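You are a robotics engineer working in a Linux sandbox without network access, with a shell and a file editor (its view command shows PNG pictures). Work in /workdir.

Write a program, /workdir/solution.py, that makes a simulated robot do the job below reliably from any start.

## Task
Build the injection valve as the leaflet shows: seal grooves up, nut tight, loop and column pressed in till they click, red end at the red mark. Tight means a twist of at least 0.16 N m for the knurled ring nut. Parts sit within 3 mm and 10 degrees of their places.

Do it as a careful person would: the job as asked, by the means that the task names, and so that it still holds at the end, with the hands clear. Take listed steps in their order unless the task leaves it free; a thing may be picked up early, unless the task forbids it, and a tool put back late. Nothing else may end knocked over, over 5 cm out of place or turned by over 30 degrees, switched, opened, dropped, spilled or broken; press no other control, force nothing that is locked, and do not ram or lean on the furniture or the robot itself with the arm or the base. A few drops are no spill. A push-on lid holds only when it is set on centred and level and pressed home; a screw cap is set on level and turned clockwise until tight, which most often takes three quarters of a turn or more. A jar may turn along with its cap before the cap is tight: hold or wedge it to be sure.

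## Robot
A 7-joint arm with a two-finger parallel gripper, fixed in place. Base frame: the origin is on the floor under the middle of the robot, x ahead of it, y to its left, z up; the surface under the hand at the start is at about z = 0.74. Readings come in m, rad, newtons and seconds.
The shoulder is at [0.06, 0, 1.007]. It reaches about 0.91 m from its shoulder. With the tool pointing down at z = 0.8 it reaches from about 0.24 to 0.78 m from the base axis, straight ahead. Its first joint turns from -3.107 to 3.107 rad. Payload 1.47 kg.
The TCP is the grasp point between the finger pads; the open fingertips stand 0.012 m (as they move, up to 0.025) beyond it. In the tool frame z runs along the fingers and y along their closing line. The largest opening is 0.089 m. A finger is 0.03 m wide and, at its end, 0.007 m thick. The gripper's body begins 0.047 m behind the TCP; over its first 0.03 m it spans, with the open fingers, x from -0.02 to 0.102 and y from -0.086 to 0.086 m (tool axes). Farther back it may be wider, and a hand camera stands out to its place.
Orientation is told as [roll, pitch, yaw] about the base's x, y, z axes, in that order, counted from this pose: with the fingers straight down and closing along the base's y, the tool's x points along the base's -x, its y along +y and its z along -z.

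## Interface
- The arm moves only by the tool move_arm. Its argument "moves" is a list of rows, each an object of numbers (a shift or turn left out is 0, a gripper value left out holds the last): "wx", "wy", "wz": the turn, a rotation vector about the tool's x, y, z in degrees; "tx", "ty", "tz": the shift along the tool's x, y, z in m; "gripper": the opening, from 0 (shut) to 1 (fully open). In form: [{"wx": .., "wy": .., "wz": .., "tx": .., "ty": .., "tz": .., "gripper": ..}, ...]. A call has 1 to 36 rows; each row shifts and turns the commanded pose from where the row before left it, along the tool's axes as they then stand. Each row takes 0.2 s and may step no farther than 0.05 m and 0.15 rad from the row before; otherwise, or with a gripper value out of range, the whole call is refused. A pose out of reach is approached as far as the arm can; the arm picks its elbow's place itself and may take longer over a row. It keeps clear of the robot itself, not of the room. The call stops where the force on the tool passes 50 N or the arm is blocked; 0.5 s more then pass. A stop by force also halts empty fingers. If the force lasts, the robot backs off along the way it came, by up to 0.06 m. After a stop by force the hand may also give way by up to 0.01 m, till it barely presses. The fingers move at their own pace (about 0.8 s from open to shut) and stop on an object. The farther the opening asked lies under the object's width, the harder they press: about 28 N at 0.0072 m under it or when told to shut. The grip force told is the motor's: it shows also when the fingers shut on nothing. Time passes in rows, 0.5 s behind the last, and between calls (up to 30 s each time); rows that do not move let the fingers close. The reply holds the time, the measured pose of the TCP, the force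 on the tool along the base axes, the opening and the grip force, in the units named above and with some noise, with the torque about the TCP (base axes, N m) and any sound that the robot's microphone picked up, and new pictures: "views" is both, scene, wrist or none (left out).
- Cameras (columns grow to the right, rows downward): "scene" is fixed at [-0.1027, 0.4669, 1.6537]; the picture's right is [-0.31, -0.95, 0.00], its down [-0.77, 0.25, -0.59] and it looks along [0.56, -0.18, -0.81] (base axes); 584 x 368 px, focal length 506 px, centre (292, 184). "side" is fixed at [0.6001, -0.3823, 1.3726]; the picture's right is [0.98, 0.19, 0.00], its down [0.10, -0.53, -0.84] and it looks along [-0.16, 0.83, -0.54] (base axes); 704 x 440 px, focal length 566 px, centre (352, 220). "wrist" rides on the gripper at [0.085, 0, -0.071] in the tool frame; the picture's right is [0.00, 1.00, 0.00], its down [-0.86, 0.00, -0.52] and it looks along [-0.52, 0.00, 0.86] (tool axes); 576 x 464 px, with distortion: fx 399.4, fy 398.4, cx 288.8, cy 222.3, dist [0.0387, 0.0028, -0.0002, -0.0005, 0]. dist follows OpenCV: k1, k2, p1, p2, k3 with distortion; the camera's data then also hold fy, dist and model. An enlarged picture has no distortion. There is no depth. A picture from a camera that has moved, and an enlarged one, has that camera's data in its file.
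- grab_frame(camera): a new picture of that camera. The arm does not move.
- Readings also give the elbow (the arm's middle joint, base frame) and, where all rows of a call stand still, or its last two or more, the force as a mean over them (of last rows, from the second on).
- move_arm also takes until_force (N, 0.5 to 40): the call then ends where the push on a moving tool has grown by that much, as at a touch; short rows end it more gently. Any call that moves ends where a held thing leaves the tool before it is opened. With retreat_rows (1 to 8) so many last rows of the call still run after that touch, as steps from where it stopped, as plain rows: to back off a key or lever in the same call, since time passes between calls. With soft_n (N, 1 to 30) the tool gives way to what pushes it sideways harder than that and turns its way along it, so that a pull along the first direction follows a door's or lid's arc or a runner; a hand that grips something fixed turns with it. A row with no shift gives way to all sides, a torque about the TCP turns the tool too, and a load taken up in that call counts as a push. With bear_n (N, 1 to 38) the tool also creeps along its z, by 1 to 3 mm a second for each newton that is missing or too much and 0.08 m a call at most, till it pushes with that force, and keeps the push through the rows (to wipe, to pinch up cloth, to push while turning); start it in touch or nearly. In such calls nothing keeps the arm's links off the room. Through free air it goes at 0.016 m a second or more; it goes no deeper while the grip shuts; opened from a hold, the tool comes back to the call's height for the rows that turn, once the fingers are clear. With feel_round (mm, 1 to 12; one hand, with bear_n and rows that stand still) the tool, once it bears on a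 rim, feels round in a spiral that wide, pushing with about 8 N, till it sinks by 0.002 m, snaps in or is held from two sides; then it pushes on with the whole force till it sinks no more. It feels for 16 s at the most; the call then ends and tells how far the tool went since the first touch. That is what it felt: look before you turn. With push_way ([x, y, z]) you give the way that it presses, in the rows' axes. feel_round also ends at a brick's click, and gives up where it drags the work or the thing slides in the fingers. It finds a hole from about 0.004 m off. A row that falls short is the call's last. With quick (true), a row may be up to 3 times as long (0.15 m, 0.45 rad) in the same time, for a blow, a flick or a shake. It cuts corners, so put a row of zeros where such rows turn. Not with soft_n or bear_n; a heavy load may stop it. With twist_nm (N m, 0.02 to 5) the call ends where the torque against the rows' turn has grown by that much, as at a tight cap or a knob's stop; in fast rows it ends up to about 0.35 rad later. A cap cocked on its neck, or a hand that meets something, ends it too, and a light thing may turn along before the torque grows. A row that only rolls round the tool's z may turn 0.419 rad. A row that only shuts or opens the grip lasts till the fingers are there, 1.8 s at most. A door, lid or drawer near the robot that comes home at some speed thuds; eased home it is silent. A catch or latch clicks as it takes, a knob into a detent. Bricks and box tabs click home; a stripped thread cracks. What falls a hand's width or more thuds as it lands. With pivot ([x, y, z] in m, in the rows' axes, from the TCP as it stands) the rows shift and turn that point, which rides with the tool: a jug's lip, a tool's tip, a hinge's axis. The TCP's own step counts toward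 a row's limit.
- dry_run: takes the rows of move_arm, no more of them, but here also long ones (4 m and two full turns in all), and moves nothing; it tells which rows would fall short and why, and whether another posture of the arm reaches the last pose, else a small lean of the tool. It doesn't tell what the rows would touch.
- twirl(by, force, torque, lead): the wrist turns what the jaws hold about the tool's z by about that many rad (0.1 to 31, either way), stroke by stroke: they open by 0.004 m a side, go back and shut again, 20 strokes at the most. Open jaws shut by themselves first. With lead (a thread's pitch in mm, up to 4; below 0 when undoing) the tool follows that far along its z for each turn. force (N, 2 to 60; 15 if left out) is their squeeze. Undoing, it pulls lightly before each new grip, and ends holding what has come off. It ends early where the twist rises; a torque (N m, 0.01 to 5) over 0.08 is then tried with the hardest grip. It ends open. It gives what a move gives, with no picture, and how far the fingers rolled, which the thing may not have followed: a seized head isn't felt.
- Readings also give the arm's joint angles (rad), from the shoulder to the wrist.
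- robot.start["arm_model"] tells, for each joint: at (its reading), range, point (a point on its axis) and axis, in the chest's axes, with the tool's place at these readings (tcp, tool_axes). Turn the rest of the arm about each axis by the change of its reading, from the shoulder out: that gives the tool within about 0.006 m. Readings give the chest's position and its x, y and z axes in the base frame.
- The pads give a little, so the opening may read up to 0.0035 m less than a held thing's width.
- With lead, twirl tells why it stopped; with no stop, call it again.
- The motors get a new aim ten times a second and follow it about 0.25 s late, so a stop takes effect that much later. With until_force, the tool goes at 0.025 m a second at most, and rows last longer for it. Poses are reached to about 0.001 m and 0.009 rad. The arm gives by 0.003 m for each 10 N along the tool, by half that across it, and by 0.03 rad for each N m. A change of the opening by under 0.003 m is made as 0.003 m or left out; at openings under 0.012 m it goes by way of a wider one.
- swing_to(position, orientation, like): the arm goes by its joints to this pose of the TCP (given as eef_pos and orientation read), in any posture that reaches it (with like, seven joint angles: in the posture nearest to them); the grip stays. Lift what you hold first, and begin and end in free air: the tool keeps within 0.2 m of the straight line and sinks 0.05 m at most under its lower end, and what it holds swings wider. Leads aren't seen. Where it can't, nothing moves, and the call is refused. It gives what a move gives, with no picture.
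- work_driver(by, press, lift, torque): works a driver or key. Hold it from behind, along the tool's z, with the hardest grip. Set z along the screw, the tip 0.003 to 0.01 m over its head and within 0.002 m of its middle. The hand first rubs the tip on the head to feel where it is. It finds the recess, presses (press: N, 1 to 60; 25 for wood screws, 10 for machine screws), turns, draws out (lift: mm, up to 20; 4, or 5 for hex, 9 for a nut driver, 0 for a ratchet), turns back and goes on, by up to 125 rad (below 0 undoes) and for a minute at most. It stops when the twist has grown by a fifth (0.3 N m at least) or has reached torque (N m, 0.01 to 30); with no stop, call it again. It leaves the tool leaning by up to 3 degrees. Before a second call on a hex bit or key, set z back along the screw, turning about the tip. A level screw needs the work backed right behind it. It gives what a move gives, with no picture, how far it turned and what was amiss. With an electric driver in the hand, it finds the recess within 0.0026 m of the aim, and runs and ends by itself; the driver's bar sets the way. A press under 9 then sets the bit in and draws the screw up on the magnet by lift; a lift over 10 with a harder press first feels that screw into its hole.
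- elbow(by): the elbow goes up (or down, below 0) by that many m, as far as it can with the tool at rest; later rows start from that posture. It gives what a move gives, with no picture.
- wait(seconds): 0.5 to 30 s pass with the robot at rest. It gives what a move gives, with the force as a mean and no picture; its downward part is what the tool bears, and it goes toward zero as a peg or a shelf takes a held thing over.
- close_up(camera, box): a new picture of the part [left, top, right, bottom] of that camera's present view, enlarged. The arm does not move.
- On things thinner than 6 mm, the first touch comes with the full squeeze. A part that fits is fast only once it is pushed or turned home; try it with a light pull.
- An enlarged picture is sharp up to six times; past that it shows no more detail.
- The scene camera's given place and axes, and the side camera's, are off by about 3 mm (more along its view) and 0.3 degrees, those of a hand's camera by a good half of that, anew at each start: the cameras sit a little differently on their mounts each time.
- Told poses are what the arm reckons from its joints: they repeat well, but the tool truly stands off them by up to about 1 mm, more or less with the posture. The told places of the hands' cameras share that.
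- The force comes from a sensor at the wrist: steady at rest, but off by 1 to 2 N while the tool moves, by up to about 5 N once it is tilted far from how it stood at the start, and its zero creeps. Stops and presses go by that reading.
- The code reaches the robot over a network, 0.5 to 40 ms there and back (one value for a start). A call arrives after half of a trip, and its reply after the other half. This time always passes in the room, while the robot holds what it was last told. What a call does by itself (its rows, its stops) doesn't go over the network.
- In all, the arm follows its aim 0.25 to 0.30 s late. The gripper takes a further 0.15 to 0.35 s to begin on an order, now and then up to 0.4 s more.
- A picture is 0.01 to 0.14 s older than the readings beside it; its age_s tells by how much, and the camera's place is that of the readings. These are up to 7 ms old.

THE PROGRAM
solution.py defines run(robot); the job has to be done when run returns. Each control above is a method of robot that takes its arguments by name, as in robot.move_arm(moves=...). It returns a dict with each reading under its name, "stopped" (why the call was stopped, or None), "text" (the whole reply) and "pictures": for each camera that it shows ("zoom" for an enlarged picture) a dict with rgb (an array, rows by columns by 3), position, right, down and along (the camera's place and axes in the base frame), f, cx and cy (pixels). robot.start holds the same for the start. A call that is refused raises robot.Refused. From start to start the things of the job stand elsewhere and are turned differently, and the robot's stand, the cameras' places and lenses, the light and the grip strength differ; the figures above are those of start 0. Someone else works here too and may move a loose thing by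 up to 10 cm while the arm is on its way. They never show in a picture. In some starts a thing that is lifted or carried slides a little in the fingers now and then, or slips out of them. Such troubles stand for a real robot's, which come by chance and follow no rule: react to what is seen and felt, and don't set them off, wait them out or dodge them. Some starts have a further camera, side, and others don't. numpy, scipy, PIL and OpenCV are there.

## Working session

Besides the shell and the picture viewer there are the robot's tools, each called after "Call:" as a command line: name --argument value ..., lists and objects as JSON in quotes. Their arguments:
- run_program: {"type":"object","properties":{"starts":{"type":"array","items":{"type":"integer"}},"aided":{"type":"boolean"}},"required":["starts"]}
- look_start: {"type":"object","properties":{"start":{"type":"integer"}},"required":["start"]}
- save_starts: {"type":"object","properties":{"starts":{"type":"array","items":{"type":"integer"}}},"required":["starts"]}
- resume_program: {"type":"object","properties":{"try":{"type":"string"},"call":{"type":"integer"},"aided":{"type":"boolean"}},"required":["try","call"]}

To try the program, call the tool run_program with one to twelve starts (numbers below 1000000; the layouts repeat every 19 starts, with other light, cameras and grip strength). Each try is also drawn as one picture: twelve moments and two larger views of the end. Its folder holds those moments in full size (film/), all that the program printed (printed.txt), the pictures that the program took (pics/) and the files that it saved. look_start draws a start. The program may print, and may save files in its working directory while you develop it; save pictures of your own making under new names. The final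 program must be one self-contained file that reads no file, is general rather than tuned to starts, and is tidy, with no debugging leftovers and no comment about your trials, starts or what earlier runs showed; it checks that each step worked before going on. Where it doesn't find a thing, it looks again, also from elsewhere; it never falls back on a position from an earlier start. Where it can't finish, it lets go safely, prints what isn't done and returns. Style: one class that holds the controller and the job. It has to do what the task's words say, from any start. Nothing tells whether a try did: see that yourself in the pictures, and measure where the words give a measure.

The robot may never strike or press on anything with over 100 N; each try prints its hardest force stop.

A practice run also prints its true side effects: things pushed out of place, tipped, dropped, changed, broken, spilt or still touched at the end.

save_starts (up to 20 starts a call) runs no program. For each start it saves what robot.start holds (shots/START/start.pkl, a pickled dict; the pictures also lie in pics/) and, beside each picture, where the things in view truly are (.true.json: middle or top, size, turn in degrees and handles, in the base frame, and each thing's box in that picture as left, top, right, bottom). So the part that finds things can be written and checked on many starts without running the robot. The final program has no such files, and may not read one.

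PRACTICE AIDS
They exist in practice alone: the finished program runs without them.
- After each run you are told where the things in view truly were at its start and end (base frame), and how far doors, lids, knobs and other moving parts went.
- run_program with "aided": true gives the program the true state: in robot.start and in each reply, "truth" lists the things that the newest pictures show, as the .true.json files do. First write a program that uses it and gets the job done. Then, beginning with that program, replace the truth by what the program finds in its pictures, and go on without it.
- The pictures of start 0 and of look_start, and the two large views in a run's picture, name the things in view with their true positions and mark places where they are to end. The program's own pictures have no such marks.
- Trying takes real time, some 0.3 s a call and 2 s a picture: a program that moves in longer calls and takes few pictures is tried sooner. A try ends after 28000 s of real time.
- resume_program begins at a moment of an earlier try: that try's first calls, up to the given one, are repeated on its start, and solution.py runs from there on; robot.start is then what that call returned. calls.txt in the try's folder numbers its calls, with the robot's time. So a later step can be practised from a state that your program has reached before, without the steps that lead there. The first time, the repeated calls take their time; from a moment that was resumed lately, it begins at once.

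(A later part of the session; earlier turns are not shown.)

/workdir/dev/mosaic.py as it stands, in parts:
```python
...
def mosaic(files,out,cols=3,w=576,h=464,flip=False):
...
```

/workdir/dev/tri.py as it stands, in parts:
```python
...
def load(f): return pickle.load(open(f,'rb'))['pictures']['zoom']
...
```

```bash
cd /workdir; cat > dev/vis.py <<'EOF'
import numpy as np, cv2, pickle, glob
from scipy.spatial.transform import Rotation as Rot
def circle(r,z,x=0,y=0,n=48):
    a=(np.arange(n)+.5)*2*np.pi/n
    return np.c_[x+r*np.cos(a),y+r*np.sin(a),z+0*a,-np.sin(a),np.cos(a),0*a]
def line(a,b,n=6):
    a=np.array(a,float);b=np.array(b,float);t=(np.arange(n)[:,None]+.8)/(n+.6)
    return np.c_[a+t*(b-a),np.tile((b-a)/np.linalg.norm(b-a),(n,1))]
def rect(x0,x1,y0,y1,z,n=6):
    c=[(x0,y0,z),(x1,y0,z),(x1,y1,z),(x0,y1,z)]
    return np.vstack([line(c[i-1],c[i],n) for i in range(4)])
def outline(m,eye):
    E=list(m['edges'])
    for x,y,r,z0,z1 in m.get('walls',[]):
        d=np.hypot(eye[0]-x,eye[1]-y);a=np.arctan2(eye[1]-y,eye[0]-x);b=np.arccos(min(r/d,1))
        for s in (a-b,a+b): E.append(line((x+r*np.cos(s),y+r*np.sin(s),z0),(x+r*np.cos(s),y+r*np.sin(s),z1),8))
    return np.vstack(E)
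def within(shapes,P,g):
    out=np.zeros(P.shape[:-1],bool);X,Y,Z=P[...,0],P[...,1],P[...,2]
    for s in shapes:
        if len(s)==5: out|=((X-s[0])**2+(Y-s[1])**2<(s[2]+g)**2)&(Z>s[3]-g)&(Z<s[4]+g)
        else: out|=(X>s[0]-g)&(X<s[1]+g)&(Y>s[2]-g)&(Y<s[3]+g)&(Z>s[4]-g)&(Z<s[5]+g)
    return out
STEPS=np.cumsum(np.linspace(.4,2,70))
def visible(m,P,eye):
    d=eye-P;d/=np.linalg.norm(d,axis=1)[:,None];Q=P[:,None]+d[:,None]*STEPS[:,None]
    return ~(within(m['solid'],Q,-.1)&~within(m.get('cut',[]),Q,.1)).any(1)&~within(m.get('cut',[]),P,-.15)
def cam_of(p): 
    R=np.c_[p['right'],p['down'],p['along']];u,_,vt=np.linalg.svd(R)
    return dict(R=u@vt,t=np.array(p['position'])*1000,f=p['f'],c=np.array([p['cx'],p['cy']]),img=cv2.GaussianBlur(np.sqrt(p['rgb'].astype(np.float32)/255),(0,0),.8),rgb=p['rgb'])
def project(c,P):
    q=(P-c['t'])@c['R'];return q[...,:2]/q[...,2:]*c['f']+c['c'],q[...,2]
def search(c,P,T,reach,off=.5):
    uv,z=project(c,P);t=project(c,P+T*.1)[0]-uv;t/=np.linalg.norm(t,axis=1)[:,None]+1e-9;n=np.c_[-t[:,1],t[:,0]]
    L=max(2.,reach*c['f']/np.median(z));s=np.arange(-int(L)-2,int(L)+3.)
    prof=0
    for k in (-2,0,2):
        g=(uv[:,None]+s[:,None]*n[:,None]+k*t[:,None]-off).astype(np.float32)
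        prof=prof+cv2.remap(c['img'],g[...,0],g[...,1],cv2.INTER_LINEAR,borderMode=cv2.BORDER_REPLICATE)/3
    G=np.linalg.norm(prof[:,2:]-prof[:,:-2],axis=2)/2;s=s[2:-2];a,b,d=G[:,:-2],G[:,1:-1],G[:,2:]
    sc=np.where((b>=a)&(b>d),np.minimum(b,.06)*np.exp(-(s/L)**2*1.5),0);j=sc.argmax(1);i=np.arange(len(P))
    a,b,d=a[i,j],b[i,j],d[i,j];o=s[j]+.5*(a-d)/np.minimum(a-2*b+d,-1e-9)
    h,w=c['img'].shape[:2];ok=(sc[i,j]>0)&(b>.008)&(uv>4).all(1)&(uv<[w-4,h-4]).all(1)
    return uv+o[:,None]*n,n,np.where(ok,np.minimum(b/.03,1),0),z/c['f']
def draw(c,P,col=(0,0,255),im=None,S=1):
    im=cv2.resize(c['rgb'][:,:,::-1],None,fx=S,fy=S) if im is None else im
    for u,v in project(c,P)[0]: cv2.circle(im,(int((u*S-.5)*16),int((v*S-.5)*16)),16,col,-1,cv2.LINE_AA,4)
    return im
EOF
cat > dev/dims.py <<'EOF'
import sys; sys.path.insert(0,'dev')
from vis import *; from mosaic import mosaic
from types import SimpleNamespace as NS
def bearing(p): return dict(edges=[circle(p.r-p.c,p.h),circle(p.r,p.h-p.c),circle(p.ri+p.ci,p.h),circle(p.ri,p.h-p.ci),circle(p.r,p.c)],walls=[(0,0,p.r,1,p.h-1)],solid=[(0,0,p.r,p.c,p.h-p.c),(0,0,p.r-p.c,0,p.h)],cut=[(0,0,p.ri,-1,20),(0,0,p.ri+p.ci,p.h-p.ci+.15,p.h-.15+1)][:1])
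def seal(p): return dict(edges=[circle(p.r,p.h),circle(p.r,0),circle(p.hr,p.h,p.hx,0,20),circle(p.hr,p.h,-p.hx,0,20)],walls=[(0,0,p.r,0,p.h)],solid=[(0,0,p.r,0,p.h)],cut=[(s*p.hx,0,p.hr,-1,20) for s in(1,-1)])
def notches(p,z,r,z0): return [e for s in(1,-1) for e in (line((-p.nw,s*p.ny,z),(p.nw,s*p.ny,z),4),line((-p.nw,s*p.ny,z),(-p.nw,s*r,z),4),line((p.nw,s*p.ny,z),(p.nw,s*r,z),4),line((p.nw,s*np.sqrt(r*r-p.nw**2),z0),(p.nw,s*np.sqrt(r*r-p.nw**2),z)),line((-p.nw,s*np.sqrt(r*r-p.nw**2),z0),(-p.nw,s*np.sqrt(r*r-p.nw**2),z)))]
def ring(p): return dict(edges=[circle(p.r,p.h),circle(p.r,0),circle(p.ri,p.h)]+notches(p,p.h,p.r,0),walls=[(0,0,p.r,0,p.h)],solid=[(0,0,p.r,0,p.h)],cut=[(0,0,p.ri,-1,40),(-p.nw,p.nw,p.ny,30,-1,40),(-p.nw,p.nw,-30,-p.ny,-1,40)])
def stator(p): return dict(edges=[circle(p.r,p.f),circle(p.r,0),circle(p.rt,p.h),circle(p.rt,p.f),circle(p.hr,p.h,p.hx,0,20),circle(p.hr,p.h,-p.hx,0,20),circle(p.pr,p.h,0,p.hx,20),circle(p.pr,p.h,0,-p.hx,20)]+notches(p,p.f,p.r,0),walls=[(0,0,p.r,0,p.f),(0,0,p.rt,p.f,p.h)],solid=[(0,0,p.r,0,p.f),(0,0,p.rt,0,p.h)],cut=[(-p.nw,p.nw,p.ny,30,-1,40),(-p.nw,p.nw,-30,-p.ny,-1,40)])
def rotor(p): return dict(edges=[circle(p.r-p.c,p.h),circle(p.r,p.h-p.c),circle(p.r,p.h0)]+[circle(p.pr,p.h,s*p.px,0,16) for s in(1,-1)]+[circle(p.pr,p.ph,s*p.px,0,16) for s in(1,-1)]+[circle(p.pt,p.pz,s*p.px,0,12) for s in(1,-1)]+[circle(p.sr,p.sz)]+[line((a*p.bx,b*p.by,0.5),(a*p.bx,b*p.by,7)) for a in(1,-1) for b in(1,-1)],walls=[(0,0,p.r,p.h0,p.h),(0,0,p.sr,p.sz,p.h0)]+[(s*p.px,0,p.pr,p.h,p.ph) for s in(1,-1)],solid=[(0,0,p.r,p.h0,p.h-p.c),(0,0,p.r-p.c,p.h0,p.h),(0,0,p.sr,p.sz,p.h),(-p.bx,p.bx,-p.by,p.by,0,10)]+[(s*p.px,0,p.pr,p.h,p.ph) for s in(1,-1)])
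def vial(p): return dict(edges=[circle(p.r,p.z0),circle(p.r,p.sh),circle(p.cr,p.c0),circle(p.cr,p.h-p.c),circle(p.cr-p.c,p.h),circle(p.dr,p.h)],walls=[(0,0,p.r,1,p.sh),(0,0,p.cr,p.c0,p.h-1)],solid=[(0,0,p.r,0,p.sh),(0,0,p.cr,0,p.h-p.c),(0,0,p.cr-p.c,0,p.h)])
def nut(p): return dict(edges=[circle(p.r,p.h,n=97),circle(p.r,0,n=97),circle(p.ri,p.h,n=67)],walls=[(0,0,p.r,0,p.h)],solid=[(0,0,p.r,0,p.h)],cut=[(0,0,p.ri,-1,60)])
def loop(p): return dict(edges=[circle(p.fr,z,s*p.fx,0,20) for s in(1,-1) for z in(p.f0,p.f1)]+[rect(-p.tx,p.tx,-p.ty,p.ty,p.t1),rect(-p.tx,p.tx,-p.ty,p.ty,p.t0)]+[line((a*p.tx,b*p.ty,p.t0),(a*p.tx,b*p.ty,p.t1),4) for a in(1,-1) for b in(1,-1)],walls=[(s*p.fx,0,p.fr,p.f0,p.f1) for s in(1,-1)],solid=[(s*p.fx,0,p.fr,p.f0,p.f1) for s in(1,-1)]+[(-p.tx,p.tx,-p.ty,p.ty,p.t0,p.t1)])
def hexa(r,z): 
    c=[(r*np.cos(k*np.pi/3),r*np.sin(k*np.pi/3),z) for k in range(6)];return [line(c[i-1],c[i],4) for i in range(6)]
def column(p): return dict(edges=[e for z in(p.l,-p.l,p.l0,-p.l0) for e in hexa(p.hr,z)]+[line((p.hr*np.cos(k*np.pi/3),p.hr*np.sin(k*np.pi/3),s*p.l0),(p.hr*np.cos(k*np.pi/3),p.hr*np.sin(k*np.pi/3),s*p.l)) for k in range(6) for s in(1,-1)],walls=[(0,0,p.r,-p.l0,0),(0,0,p.r,0,p.l0)],solid=[(0,0,p.r,-p.l,p.l),(0,0,p.hr*.93,p.l0,p.l),(0,0,p.hr*.93,-p.l,-p.l0)])
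def base(p):
    E=[circle(p.r,p.h),circle(p.bo,p.bh),circle(p.bi,p.bh),circle(p.bR,p.h),circle(p.bore,p.bz),circle(p.wo,p.wh,p.wx,p.wy),circle(p.wi,p.wh,p.wx,p.wy),circle(p.wo,p.top,p.wx,p.wy),rect(p.mx-p.mw,p.mx+p.mw,p.cy-p.mh,p.cy+p.mh,p.top,8),rect(p.x0,p.x1,-p.w,p.w,p.top-.7,20)]
    S=[(0,0,p.r,0,p.h),(0,0,p.bo,0,p.bh),(p.wx,p.wy,p.wo,0,p.wh),(p.x0,p.x1,-p.w,p.w,0,p.top-1)]
    for s in(1,-1):
        x=p.cx+s*p.cd;E+=[rect(x-p.cw,x+p.cw,p.cy-p.co,p.cy+p.co,p.top,4)];S+=[(x-p.cw,x+p.cw,p.cy-p.co,p.cy+p.co,0,p.cb)]
        for k in(1,-1):
            y0,y1=sorted([p.cy+k*p.ci,p.cy+k*p.co]);E+=[rect(x-p.cw,x+p.cw,y0,y1,p.ch,3),line((x+k*p.cw,p.cy-p.ci,p.cb),(x+k*p.cw,p.cy+p.ci,p.cb))]+[line((x+j*p.cw,p.cy+k*p.co,p.top),(x+j*p.cw,p.cy+k*p.co,p.ch)) for j in(1,-1)];S+=[(x-p.cw,x+p.cw,y0,y1,0,p.ch)]
        E+=[circle(p.dt,p.dh,0,s*p.dy,10),circle(p.dr,p.dz,0,s*p.dy,10)];S+=[(0,s*p.dy,p.dr,0,p.dz)]
    return dict(edges=E,walls=[(0,s*p.dy,p.dr,z,z+14) for s in(1,-1) for z in(p.h,p.h+14)]+[(p.wx,p.wy,p.wo,p.top,p.wh),(0,0,p.bR,p.h,p.bh-.5)],solid=S,cut=[(0,0,p.bore,50,90),(p.wx,p.wy,p.wi,p.top,90)])
M=dict(bearing=(bearing,dict(r=14.5,h=8,c=.4,ri=8.9,ci=.9),'008_start18/thrust_bearing_',(427,103,740),0),
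seal=(seal,dict(r=14.5,h=8,hr=2,hx=9.5),'008_start18/rotor_seal_',(449,381,740),145),
ring=(ring,dict(r=21.3,h=26,ri=15.2,ny=17.3,nw=2),'008_start0/stator_ring_',(353,367,740),87),
stator=(stator,dict(r=21.3,f=6,rt=15.5,h=22,hr=2.7,hx=9.5,pr=2.7,ny=17.3,nw=2),'008_start0/stator_?.',(299,425,740),-48),
rotor=(rotor,dict(r=14.5,h=32,c=.4,h0=22,pr=1.75,px=9.5,ph=37,pt=.8,pz=38,sr=6.2,sz=10,bx=2,by=5.5),'008_start18/rotor_shaft_',(382,181,740),-99),
vial=(vial,dict(r=11,z0=1,sh=33,cr=8.5,c0=36,h=48,c=1,dr=4),'008_start18/waste_vial_',(698,34,740),0),
nut=(nut,dict(r=27.5,h=50,ri=16.5),'008_start18/knurled_ring_nut_',(483,4,740),0),
loop=(loop,dict(fr=4.5,fx=9.5,f0=7,f1=20,tx=6,ty=5,t0=55,t1=62),'008_start0/sample_loop_',(472,606,757),-22),
column=(column,dict(r=5,hr=8,l=36,l0=23),'008_start18/trap_column_',(580,-21,747),-103),
base=(base,dict(r=22,h=68,bo=8.2,bh=73,bi=7.3,bR=8.6,bore=6.5,bz=72,wo=15,wi=12,wh=53,wx=101,wy=23,top=40,mx=51,mw=6,mh=10,cy=-27,x0=-38,x1=140,w=50,cx=92,cd=12,cw=4,co=8.5,ci=5,cb=47,ch=53,dy=19.5,dr=1.5,dt=.7,dh=100,dz=99),'008_start0/[bc][aol][sdi]*_',(393.2,469.8,740),-44.3))
def run(name,fixed=()):
    fn,p0,pat,pos,yaw=M[name];files=sorted(glob.glob('runs/'+pat+'*pkl'));cams=[cam_of(pickle.load(open(f,'rb'))['pictures']['zoom']) for f in files]
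    keys=list(p0);nk=len(keys);Rb=np.eye(3) if name!='column' else np.array([[0,0,1],[1,0,0],[0,1,0.]])
    x=np.r_[[p0[k] for k in keys],pos,np.radians(yaw),np.zeros(6),np.zeros(6*len(cams))];x0=x.copy()
    sig=np.r_[[1e-4 if k in fixed else 1 for k in keys],3,3,1.5,.1,[2]*3,[.003]*3,np.tile([.4]*3+[.0007]*3,len(cams))]
    def state(x,i):
        m=fn(NS(**dict(zip(keys,x))));R=Rot.from_euler('z',x[nk+3]).as_matrix()@Rb;t=x[nk:nk+3];c=dict(cams[i]);g=x[nk+4:nk+10];v=x[nk+10+6*i:nk+16+6*i]
        c['t']=c['t']+c['R']@g[:3]+v[:3];c['R']=Rot.from_rotvec(v[3:]).as_matrix()@c['R']@Rot.from_rotvec(g[3:]).as_matrix()
        eye=(c['t']-t)@R;E=outline(m,eye);return m,c,E,eye,E[:,:3]@R.T+t,E[:,3:]@R.T
    # per-view coarse shift
    for i in range(len(cams)):
        m,c,E,eye,P,T=state(x,i);v=visible(m,E[:,:3],eye);uv,z=project(c,P[v]);t=project(c,P[v]+T[v]*.1)[0]-uv;t/=np.linalg.norm(t,axis=1)[:,None]
        im=cv2.GaussianBlur(c['img'],(0,0),2);gx,gy=cv2.Sobel(im,-1,1,0),cv2.Sobel(im,-1,0,1);k=c['f']/z.mean();best=(0,)
        for du in np.arange(-4,4.1,.25):
            for dv in np.arange(-4,4.1,.25):
                q=np.clip((uv+[du*k,dv*k]).astype(int),0,[im.shape[1]-1,im.shape[0]-1]);s=np.minimum(np.linalg.norm(gx[q[:,1],q[:,0]]*t[:,1:]-gy[q[:,1],q[:,0]]*t[:,:1],axis=1),.15).sum()
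                best=max(best,(s,du,dv))
        x[nk+10+6*i:nk+13+6*i]=-c['R']@[best[1],best[2],0]
    for reach in [1.5,1.2,1,.8,.6,.5,.4,.3,.3,.25,.2,.2]:
        H=np.diag(1/sig**2);b=(x0-x)/sig**2;rr=[]
        for i in range(len(cams)):
            m,c,E,eye,P,T=state(x,i);v=visible(m,E[:,:3],eye);tg,n,w,sc=search(c,P[v],T[v],reach)
            def res(x): _,c,_,_,P,_=state(x,i);return ((project(c,P[v])[0]-tg)*n).sum(1)*sc
            r=res(x);J=np.zeros((len(r),len(x)))
            for j in list(range(nk+10))+list(range(nk+10+6*i,nk+16+6*i)):
                d=np.zeros(len(x));d[j]=1e-4;J[:,j]=(res(x+d)-r)/1e-4
            w=w/(1+(r/(reach*.3))**2)**2/.1**2;H+=J.T@(J*w[:,None]);b-=J.T@(w*r);rr+=list(r[w>0])
        x+=np.linalg.solve(H,b)
    print(name,' '.join(f'{k}={v:.2f}' for k,v in zip(keys,x)),'\n   pose',np.round(x[nk:nk+3],2),np.degrees(x[nk+3]).round(2),'cam',np.round(x[nk+4:nk+10],4),'med',np.median(np.abs(rr)).round(3),'view rms',x[nk+10:].reshape(-1,6).std(0).round(4))
    ims=[]
    for i in range(len(cams)):
        m,c,E,eye,P,T=state(x,i);ims.append(draw(c,P[visible(m,E[:,:3],eye)]))
    mosaic(ims[:6] if name!='base' else [ims[i] for i in(1,7,8,9,14,15)],f'dim_{name}.png',3,576,464,True);return ims
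if __name__=='__main__':
    out=[]
    for n in sys.argv[1:]: ims=run(n);out+=[ims[0],ims[1]]
    mosaic(out,'m0.png',4,480,386,True)
EOF
time python3 dev/dims.py bearing seal ring stator rotor vial nut loop column base
```

```text
bearing r=14.48 h=8.08 c=0.49 ri=9.14 ci=1.01 
   pose [427.47 102.41 739.79] -0.03 cam [-1.5592e+00 -4.3290e-01  2.2960e+00 -1.4000e-03 -1.0000e-04  1.0000e-04] med 0.017 view rms [3.421e-01 3.114e-01 5.646e-01 3.000e-04 4.000e-04 2.000e-04]
seal r=14.65 h=8.06 hr=2.15 hx=9.59 
   pose [449.63 380.16 740.78] 144.9 cam [-1.6696e+00 -4.2620e-01 -8.3610e-01 -1.9000e-03 -7.0000e-04 -2.8000e-03] med 0.013 view rms [4.496e-01 3.176e-01 7.281e-01 4.000e-04 3.000e-04 2.000e-04]
ring r=21.39 h=25.95 ri=15.16 ny=17.07 nw=2.01 
   pose [353.05 365.92 740.12] 87.23 cam [ 1.1162e+00  1.1848e+00  3.2580e-01 -4.9000e-03 -1.0000e-03  2.0000e-04] med 0.02 view rms [1.122e-01 5.650e-02 2.451e-01 2.000e-04 1.000e-04 1.000e-04]
stator r=21.32 f=6.94 rt=16.34 h=21.78 hr=2.93 hx=9.92 pr=2.93 ny=16.98 nw=2.04 
   pose [298.96 424.16 739.92] -48.25 cam [ 1.4009  1.3538  1.5625 -0.0039 -0.0021  0.0018] med 0.024 view rms [7.660e-02 1.347e-01 1.973e-01 2.000e-04 1.000e-04 1.000e-04]
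rotor r=14.53 h=31.96 c=0.34 h0=22.19 pr=1.77 px=9.52 ph=36.92 pt=0.78 pz=37.98 sr=6.22 sz=10.02 bx=1.89 by=5.36 
   pose [382.8  180.28 740.15] -99.36 cam [-1.8866e+00 -1.5920e-01  1.4744e+00 -1.9000e-03 -1.0000e-04 -2.3000e-03] med 0.022 view rms [2.952e-01 1.217e-01 4.658e-01 2.000e-04 3.000e-04 2.000e-04]
vial r=10.93 z0=1.40 sh=32.97 cr=8.54 c0=36.26 h=48.17 c=1.08 dr=3.90 
   pose [698.26  32.57 741.81] -0.01 cam [-1.7903e+00  5.5500e-01  7.2540e-01 -4.0000e-04 -8.0000e-04 -9.0000e-04] med 0.027 view rms [4.173e-01 2.732e-01 2.539e-01 1.000e-04 4.000e-04 3.000e-04]
nut r=27.64 h=49.66 ri=17.20 
   pose [483.02   2.91 740.42] -0.0 cam [-1.4085e+00 -4.0220e-01  1.7285e+00 -5.2000e-03 -2.1000e-03 -1.0000e-04] med 0.134 view rms [3.224e-01 3.148e-01 5.567e-01 2.000e-04 2.000e-04 1.000e-04]
loop fr=4.92 fx=9.98 f0=6.96 f1=19.96 tx=5.56 ty=4.39 t0=55.20 t1=61.39 
   pose [472.28 605.41 755.89] -21.71 cam [ 8.2710e-01  1.2862e+00 -1.6070e-01 -2.6000e-03  2.0000e-04 -1.3000e-03] med 0.035 view rms [4.520e-02 1.467e-01 2.048e-01 1.000e-04 2.000e-04 2.000e-04]
column r=4.83 hr=7.72 l=35.74 l0=22.73 
   pose [580.97 -22.42 748.01] -102.97 cam [-1.6772e+00  8.2850e-01  1.0877e+00  3.0000e-04 -9.0000e-04 -1.0000e-03] med 0.13 view rms [4.415e-01 4.229e-01 2.491e-01 3.000e-04 2.000e-04 3.000e-04]
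base r=21.86 h=68.10 bo=8.19 bh=73.08 bi=7.51 bR=8.74 bore=6.53 bz=72.01 wo=15.27 wi=11.56 wh=53.44 wx=100.09 wy=23.98 top=40.34 mx=51.13 mw=6.06 mh=10.64 cy=-25.98 x0=-38.01 x1=139.50 w=49.27 cx=92.11 cd=12.06 cw=3.88 co=8.27 ci=5.57 cb=47.16 ch=53.59 dy=19.03 dr=1.50 dt=0.63 dh=99.70 dz=98.96 
   pose [393.12 469.17 743.12] -45.05 cam [ 1.0485e+00  7.5870e-01  3.0000e-02 -2.3000e-03 -1.0000e-03  4.0000e-04] med 0.154 view rms [3.326e-01 3.083e-01 5.636e-01 5.000e-04 5.000e-04 5.000e-04]
real	0m33.224s
user	0m53.582s
sys	0m0.337s
```

View /workdir/m0.png

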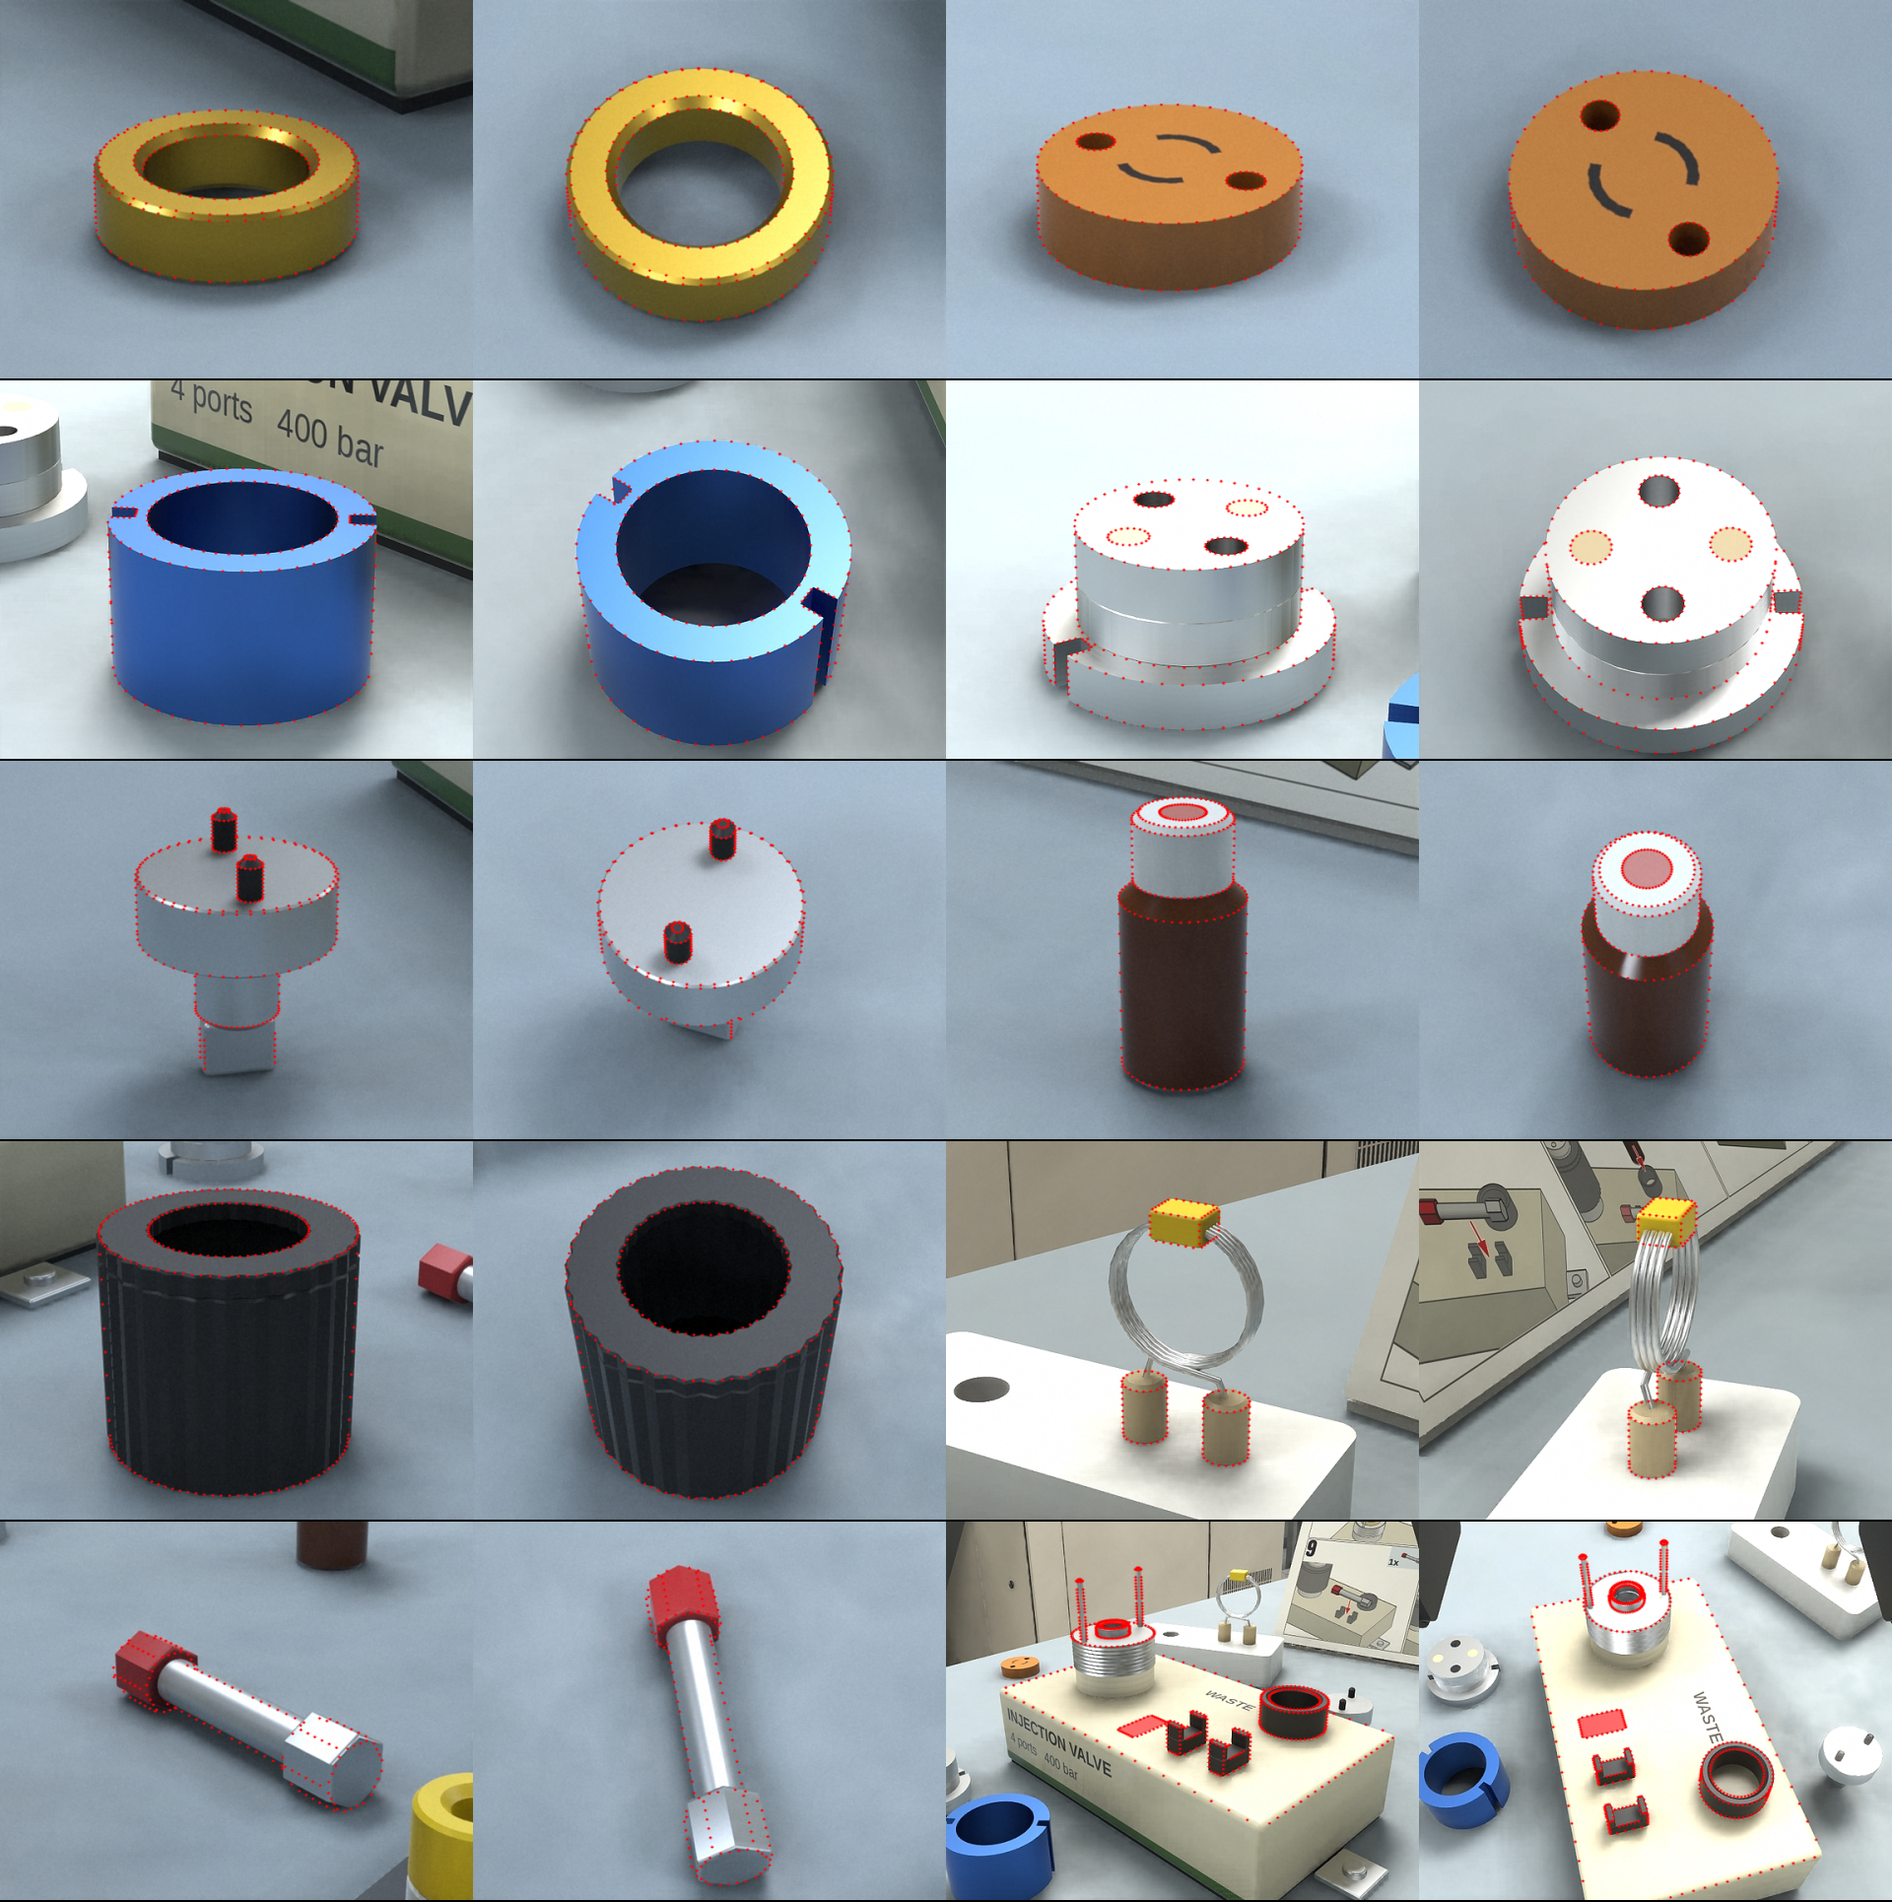

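```bash
cd /workdir; python3 - <<'EOF'
s=open('dev/dims.py').read()
s=s.replace("k*np.pi/3","(k+.5)*np.pi/3")
s=s.replace("dict(r=22,h=68,bo=8.2,bh=73,bi=7.3,bR=8.6,bore=6.5,bz=72,wo=15,wi=12,wh=53,wx=101,wy=23,top=40,mx=51,mw=6,mh=10,cy=-27,x0=-38,x1=140,w=50,cx=92,cd=12,cw=4,co=8.5,ci=5,cb=47,ch=53,dy=19.5,dr=1.5,dt=.7,dh=100,dz=99),'008_start0/[bc][aol][sdi]*_',(393.2,469.8,740),-44.3)","dict(r=22,h=70,bo=8.2,bh=75,bi=7.5,bR=8.75,bore=6.55,bz=74,wo=15,wi=11.5,wh=56,wx=100,wy=24,top=42,mx=51,mw=6,mh=10.5,cy=-26,x0=-38,x1=140,w=49.3,cx=92,cd=12,cw=4,co=8.3,ci=5.3,cb=49,ch=56,dy=19,dr=1.5,dt=.6,dh=102,dz=101),'008_start0/[bc][aol][sdi]*_',(393.1,469.2,740),-45)")
s=s.replace("dict(r=14.5,h=8,hr=2,","dict(r=14.5,h=8,hr=2.1,").replace("rt=15.5,h=22,hr=2.7,hx=9.5","rt=16.5,h=22,hr=2.9,hx=10").replace("fr=4.5,fx=9.5","fr=5,fx=10").replace("f=6,","f=7,")
s=s.replace("ims=run(n);out+=[ims[0],ims[1]]","ims=run(n,dict(seal=['r'],stator=['hx'],loop=['fx'],base=['dy','wx','top'],ring=['h']).get(n,()));out+=[ims[0],ims[1]]")
s=s.replace("[1.5,1.2,1,.8,","[2.5,2,1.5,1.5,1.2,1,1,.8,")
open('dev/dims.py','w').write(s)
EOF
python3 dev/dims.py seal ring stator loop column base
```

```text
seal r=14.50 h=7.99 hr=2.13 hx=9.50 
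   pose [449.58 380.16 740.86] 144.9 cam [-1.6369e+00 -3.4880e-01  1.4172e+00 -1.7000e-03 -7.0000e-04 -2.9000e-03] med 0.013 view rms [4.601e-01 3.227e-01 7.493e-01 4.000e-04 3.000e-04 1.000e-04]
ring r=21.43 h=26.00 ri=15.19 ny=17.10 nw=2.02 
   pose [353.06 365.92 740.11] 87.23 cam [ 1.1179e+00  1.1958e+00 -1.4540e-01 -4.9000e-03 -1.0000e-03  2.0000e-04] med 0.02 view rms [1.272e-01 5.950e-02 2.430e-01 2.000e-04 1.000e-04 1.000e-04]
stator r=21.49 f=6.99 rt=16.47 h=21.96 hr=2.95 hx=10.00 pr=2.95 ny=17.12 nw=2.05 
   pose [298.99 424.17 739.85] -48.25 cam [ 1.4135  1.3366 -0.3364 -0.0041 -0.0021  0.0019] med 0.025 view rms [1.162e-01 1.520e-01 2.506e-01 2.000e-04 1.000e-04 1.000e-04]
loop fr=4.93 fx=10.00 f0=6.94 f1=19.95 tx=5.54 ty=4.28 t0=55.20 t1=61.45 
   pose [472.33 605.44 756.  ] -21.82 cam [ 7.9230e-01  1.3689e+00 -4.7460e-01 -2.8000e-03  2.0000e-04 -0.0000e+00] med 0.032 view rms [5.930e-02 1.341e-01 2.189e-01 2.000e-04 2.000e-04 1.000e-04]
column r=5.02 hr=8.06 l=35.65 l0=22.35 
   pose [581.37 -22.68 747.92] -102.93 cam [-2.1057e+00 -3.9670e-01  1.3929e+00 -1.8000e-03  2.0000e-04 -7.0000e-04] med 0.033 view rms [3.187e-01 2.871e-01 1.836e-01 2.000e-04 2.000e-04 3.000e-04]
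base r=21.93 h=69.55 bo=7.54 bh=74.50 bi=7.54 bR=8.78 bore=6.55 bz=73.42 wo=15.44 wi=11.64 wh=55.15 wx=100.00 wy=24.17 top=42.00 mx=51.20 mw=6.03 mh=10.82 cy=-25.81 x0=-39.16 x1=139.18 w=48.93 cx=92.11 cd=12.01 cw=3.87 co=8.27 ci=5.51 cb=48.66 ch=55.03 dy=19.00 dr=1.52 dt=0.54 dh=101.28 dz=100.58 
   pose [393.03 469.45 742.67] -45.28 cam [ 1.1434e+00  1.1979e+00  6.0000e-02 -3.4000e-03 -1.2000e-03  3.0000e-04] med 0.081 view rms [0.2521 0.2214 0.3669 0.0005 0.0006 0.0004]
```

View /workdir/dim_base.png

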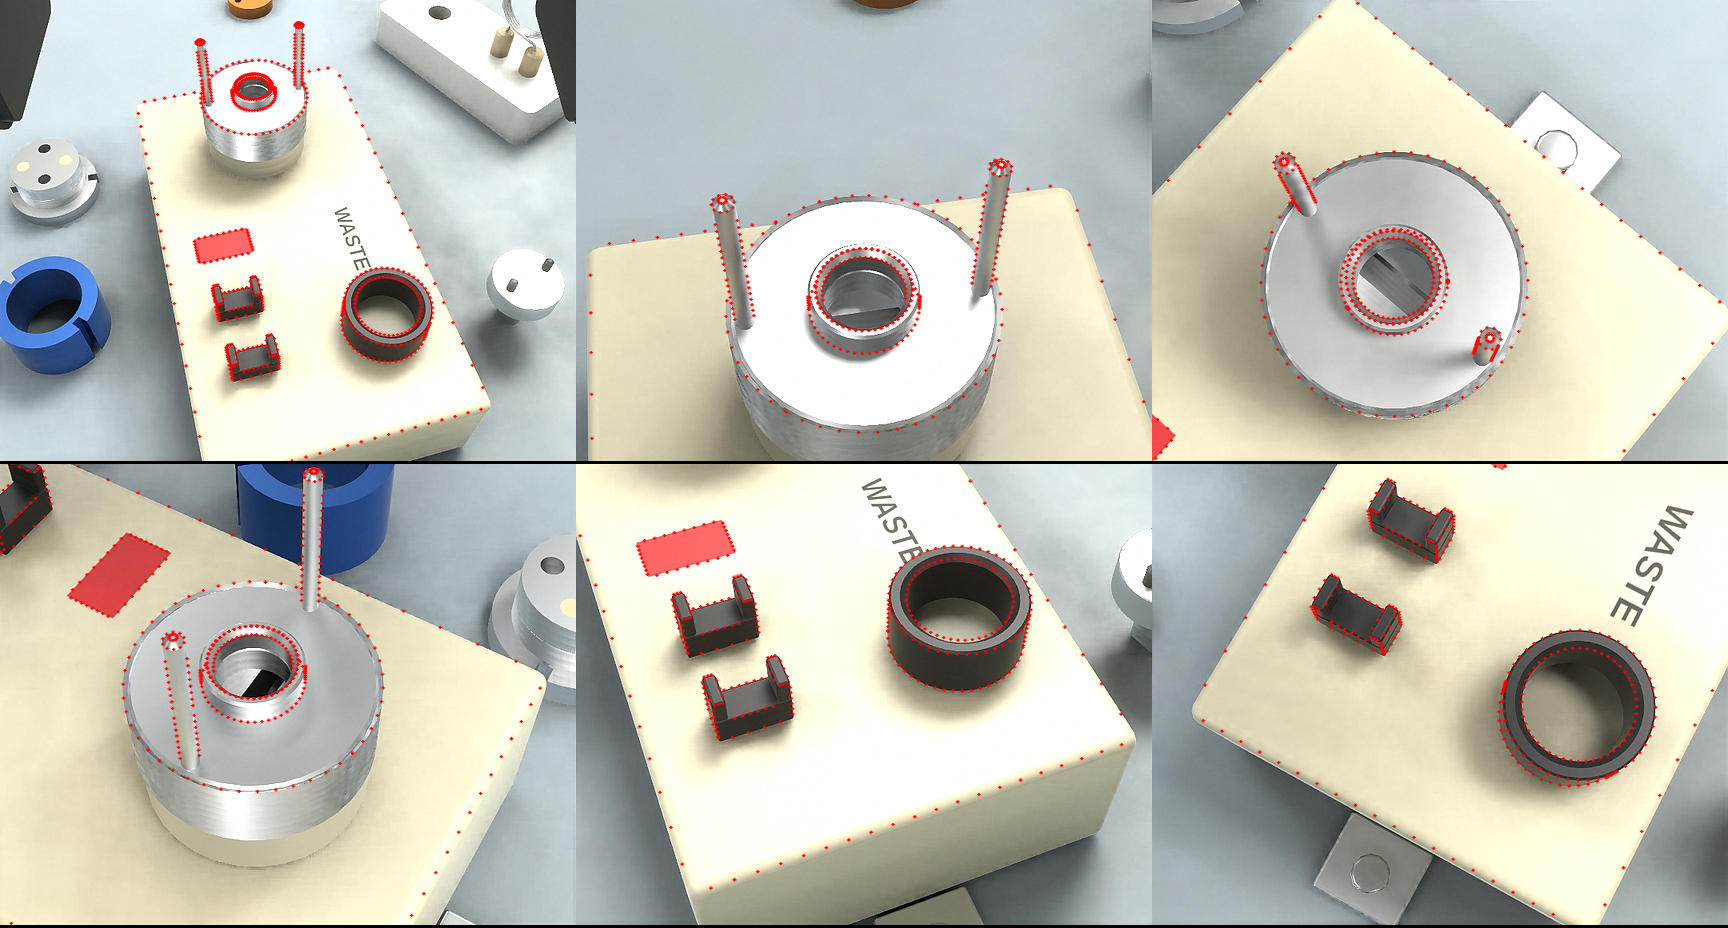

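```bash
cd /workdir; python3 - <<'EOF'
s=open('dev/dims.py').read()
s=s.replace("dict(r=22,h=70,bo=8.2,bh=75,bi=7.5,bR=8.75,bore=6.55,bz=74,wo=15,wi=11.5,wh=56,wx=100,wy=24,top=42,mx=51,mw=6,mh=10.5,cy=-26,x0=-38,x1=140,w=49.3,cx=92,cd=12,cw=4,co=8.3,ci=5.3,cb=49,ch=56,dy=19,dr=1.5,dt=.6,dh=102,dz=101)","dict(r=21.2,r2=22,h2=72.3,h=73,bo=8.25,bh=78,bi=7.5,bR=8.75,bRz=77.5,bore=6.55,bz=77,wo=15.5,wi=12.5,wi2=11.6,wh2=57,wh=58,wx=100,wy=24,top=45,mx=51.2,mw=6,mh=10.8,cy=-26,x0=-39,x1=139,w=49,cx=92,cd=12,cw=3.9,co=8.3,ci=5.5,cb=51.7,ch=58,dy=19,dr=1.5,dt=.55,dh=104.3,dz=103.4)")
s=s.replace("E=[circle(p.r,p.h),circle(p.bo,p.bh)","E=[circle(p.r,p.h),circle(p.r2,p.h2),circle(p.wi2,p.wh2,p.wx,p.wy),circle(p.bR,p.bRz),circle(p.bo,p.bh)").replace(",rect(p.x0,p.x1,-p.w,p.w,p.top-.7,20)]","]")
s=s.replace("cut=[(0,0,p.bore,50,90),(p.wx,p.wy,p.wi,p.top,90)]","cut=[(0,0,p.bore,50,90),(0,0,p.bore+.5,p.bz+.5,p.bh-.16),(p.wx,p.wy,p.wi2,p.top,90)]")
s=s.replace("[2.5,2,1.5,1.5,1.2,1,1,.8,","[1,.8,.8,.6,.6,").replace("base=['dy','wx','top']","base=['dy','wx','wy','cy','top']")
open('dev/dims.py','w').write(s)
EOF
python3 dev/dims.py base
cat > dev/step.py <<'EOF'
import sys; sys.path.insert(0,'dev')
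from dims import *
m=base(NS(**M['base'][1])); x=np.array([393.,469.4,740,np.radians(-45.2)])
for i in range(20):
    d=pickle.load(open(f'runs/008_start0/step_{i}.pkl','rb')); c=cam_of(d['pictures']['zoom']); told=c['t'].copy(); 
    if i==0: c0=c; cmd0=d['cmd']*1000; t0=told
    c['t']=c0['t']+d['cmd']*1000-cmd0; c['R']=c0['R']
    for reach in [2.5,2,1.5,1,.8,.6,.4,.3,.2,.2]:
        R=Rot.from_euler('z',x[3]).as_matrix();eye=(c['t']-x[:3])@R;E=outline(m,eye);E=E[visible(m,E[:,:3],eye)]
        f=lambda x:E[:,:3]@Rot.from_euler('z',x[3]).as_matrix().T+x[:3]
        tg,n,w,sc=search(c,f(x),E[:,3:]@R.T,reach);res=lambda x:((project(c,f(x))[0]-tg)*n).sum(1)*sc
        r=res(x);J=np.array([(res(x+1e-4*e)-r)/1e-4 for e in np.eye(4)]).T;w=w/(1+(r/(reach*.3))**2)**2
        x-=np.linalg.solve(J.T@(J*w[:,None]),J.T@(w*r))
    if i==0:x0=x.copy()
    print(i,'cmd',np.round(d['cmd']*1000-cmd0,2),'told',np.round(told-t0,2),'seen',np.round(d['cmd']*1000-cmd0-(x-x0)[:3],2),np.degrees(x[3]).round(2))
EOF
python3 dev/step.py
```

```text
base r=21.11 r2=22.01 h2=72.23 h=72.43 bo=8.33 bh=77.66 bi=7.53 bR=8.82 bRz=77.23 bore=6.53 bz=76.59 wo=15.43 wi=13.03 wi2=11.53 wh2=57.02 wh=58.45 wx=100.00 wy=24.00 top=45.00 mx=51.25 mw=6.04 mh=10.83 cy=-26.00 x0=-39.00 x1=139.00 w=49.00 cx=92.11 cd=11.99 cw=3.87 co=8.28 ci=5.52 cb=51.62 ch=57.97 dy=19.00 dr=1.52 dt=0.57 dh=103.95 dz=103.35 
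   pose [393.06 469.42 740.14] -45.21 cam [ 9.3980e-01  1.5127e+00 -2.6990e-01 -3.1000e-03 -3.0000e-04 -3.0000e-04] med 0.088 view rms [1.704e-01 1.815e-01 4.138e-01 4.000e-04 5.000e-04 3.000e-04]
0 cmd [0. 0. 0.] told [0. 0. 0.] seen [0. 0. 0.] -44.99
1 cmd [0.3 0.  0. ] told [0. 0. 0.] seen [-0.57 -1.29 -1.19] -44.89
2 cmd [0.6 0.  0. ] told [ 1.4  0.8 -0.5] seen [ 0.73 -0.39  0.11] -44.43
3 cmd [0.9 0.  0. ] told [ 1.2  0.8 -0.4] seen [ 0.98 -0.4   0.16] -45.43
4 cmd [1.2 0.  0. ] told [ 1.2  0.9 -0.4] seen [1.47 0.13 1.32] -45.69
5 cmd [1.5 0.  0. ] told [ 1.2  0.8 -0.4] seen [1.48 0.08 1.3 ] -45.7
6 cmd [1.8 0.  0. ] told [ 2.4  0.4 -0.1] seen [ 1.89 -0.48  0.53] -44.86
7 cmd [2.1 0.  0. ] told [ 2.2  0.4 -0.2] seen [ 2.22 -0.44  0.82] -45.05
8 cmd [2.4 0.  0. ] told [ 2.2  0.5 -0.1] seen [ 2.44 -0.24  1.3 ] -45.69
9 cmd [2.7 0.  0. ] told [ 2.2  0.4 -0.1] seen [ 2.42 -0.23  1.23] -45.7
10 cmd [ 2.7  0.  -0.7] told [ 2.5  1.6 -1.1] seen [ 2.19 -0.2  -0.22] -46.61
11 cmd [ 2.7  0.  -1.4] told [ 2.6  1.4 -2.3] seen [ 2.26  0.24 -1.4 ] -45.9
12 cmd [ 2.7  0.  -2.1] told [ 2.6  1.5 -2.2] seen [ 2.37  0.52 -1.55] -45.52
13 cmd [ 2.7  0.  -2.8] told [ 2.4  1.2 -3.4] seen [ 2.4   0.55 -1.96] -45.43
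14 cmd [ 2.7  0.  -3.5] told [ 3.7  1.2 -4.2] seen [ 3.1   0.61 -2.86] -45.43
15 cmd [ 2.7  0.  -4.2] told [ 3.5  1.3 -4.1] seen [ 3.31  0.78 -3.01] -44.91
16 cmd [ 2.7  0.  -4.9] told [ 3.4  1.2 -5.3] seen [ 3.44  0.89 -3.66] -45.01
17 cmd [ 2.7  0.  -5.6] told [ 3.6  1.1 -6.6] seen [ 3.53  0.98 -4.53] -45.03
18 cmd [ 2.7  0.  -6.3] told [ 3.6  1.2 -6.4] seen [ 3.4   0.74 -5.22] -45.2
19 cmd [ 2.7  0.  -7. ] told [ 3.3  1.2 -7.5] seen [ 3.66  0.98 -5.5 ] -45.65
```

```bash
cd /workdir; cat > dev/step2.py <<'EOF'
import sys; sys.path.insert(0,'dev')
from dims import *
P=np.array([[393.,469.4,740+75]])
for i in range(20):
    d=pickle.load(open(f'runs/008_start0/step_{i}.pkl','rb')); c=cam_of(d['pictures']['zoom']); g=c['img'].mean(2)
    if i==0: c0=c; cmd0=d['cmd']*1000; uv0=project(c,P)[0][0]; u,v=uv0.astype(int); T=g[v-70:v+70,u-70:u+70]
    r=cv2.matchTemplate(g,T,cv2.TM_CCOEFF_NORMED); y,x=np.unravel_index(r.argmax(),r.shape)
    sub=lambda a,b,c:.5*(a-c)/(a-2*b+c)
    uv=np.array([x+sub(*r[y,x-1:x+2])+70,y+sub(*r[y-1:y+2,x])+70])+uv0-[u,v]
    cc=dict(c,t=c0['t']+d['cmd']*1000-cmd0,R=c0['R']); k=150/c['f']
    print(i,'seen',np.round(((uv-c['c'])/c['f']-(uv0-c0['c'])/c0['f'])*150,2),'seen-told',np.round((uv-project(c,P)[0][0])*k,2),'seen-cmd',np.round((uv-project(cc,P)[0][0])*k,2),round(c['f']))
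EOF
python3 dev/step2.py; cat >> dev/step.py <<'EOF'
    if i in(1,10,19): cv2.imwrite(f's{i}.png',draw(c,f(x),S=2)[100:800,200:950])
mosaic(['s1.png','s10.png','s19.png'],'m0.png',3,600,560)
EOF
python3 dev/step.py >/dev/null
```

```text
0 seen [-0. -0.] seen-told [-0. -0.] seen-cmd [-0. -0.] 920
1 seen [0.   0.03] seen-told [0.01 0.04] seen-cmd [ 0.24 -0.12] 920
2 seen [-0.7  1.2] seen-told [-0.14 -0.25] seen-cmd [-0.23  0.9 ] 925
3 seen [-0.58  1.06] seen-told [-0.16 -0.26] seen-cmd [0.13 0.59] 920
4 seen [-0.58  1.11] seen-told [-0.22 -0.27] seen-cmd [0.36 0.49] 925
5 seen [-0.61  1.1 ] seen-told [-0.18 -0.2 ] seen-cmd [0.57 0.33] 925
6 seen [-1.66  1.41] seen-told [-0.1  -0.14] seen-cmd [-0.25  0.48] 925
7 seen [-1.51  1.4 ] seen-told [-0.08 -0.08] seen-cmd [0.14 0.32] 925
8 seen [-1.52  1.37] seen-told [-0.15 -0.14] seen-cmd [0.36 0.13] 929
9 seen [-1.49  1.37] seen-told [-0.07 -0.07] seen-cmd [ 0.62 -0.01] 925
10 seen [-1.1   2.79] seen-told [-0.12 -0.05] seen-cmd [0.99 1.03] 925
11 seen [-1.07  3.21] seen-told [ 0.07 -0.25] seen-cmd [1.   1.08] 920
12 seen [-1.08  3.23] seen-told [ 0.   -0.26] seen-cmd [0.97 0.73] 916
13 seen [-1.09  3.77] seen-told [-0.08  0.01] seen-cmd [0.93 0.88] 916
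14 seen [-2.06  4.65] seen-told [-0.15 -0.28] seen-cmd [-0.07  1.39] 907
15 seen [-1.9  4.6] seen-told [-0.17 -0.26] seen-cmd [0.07 0.95] 907
16 seen [-1.82  5.14] seen-told [-0.11 -0.22] seen-cmd [0.12 1.1 ] 898
17 seen [-1.79  5.75] seen-told [ 0.13 -0.38] seen-cmd [0.13 1.32] 898
18 seen [-1.79  5.73] seen-told [ 0.07 -0.38] seen-cmd [0.09 0.9 ] 898
19 seen [-1.75  6.31] seen-told [-0.15 -0.25] seen-cmd [0.11 1.08] 889
```

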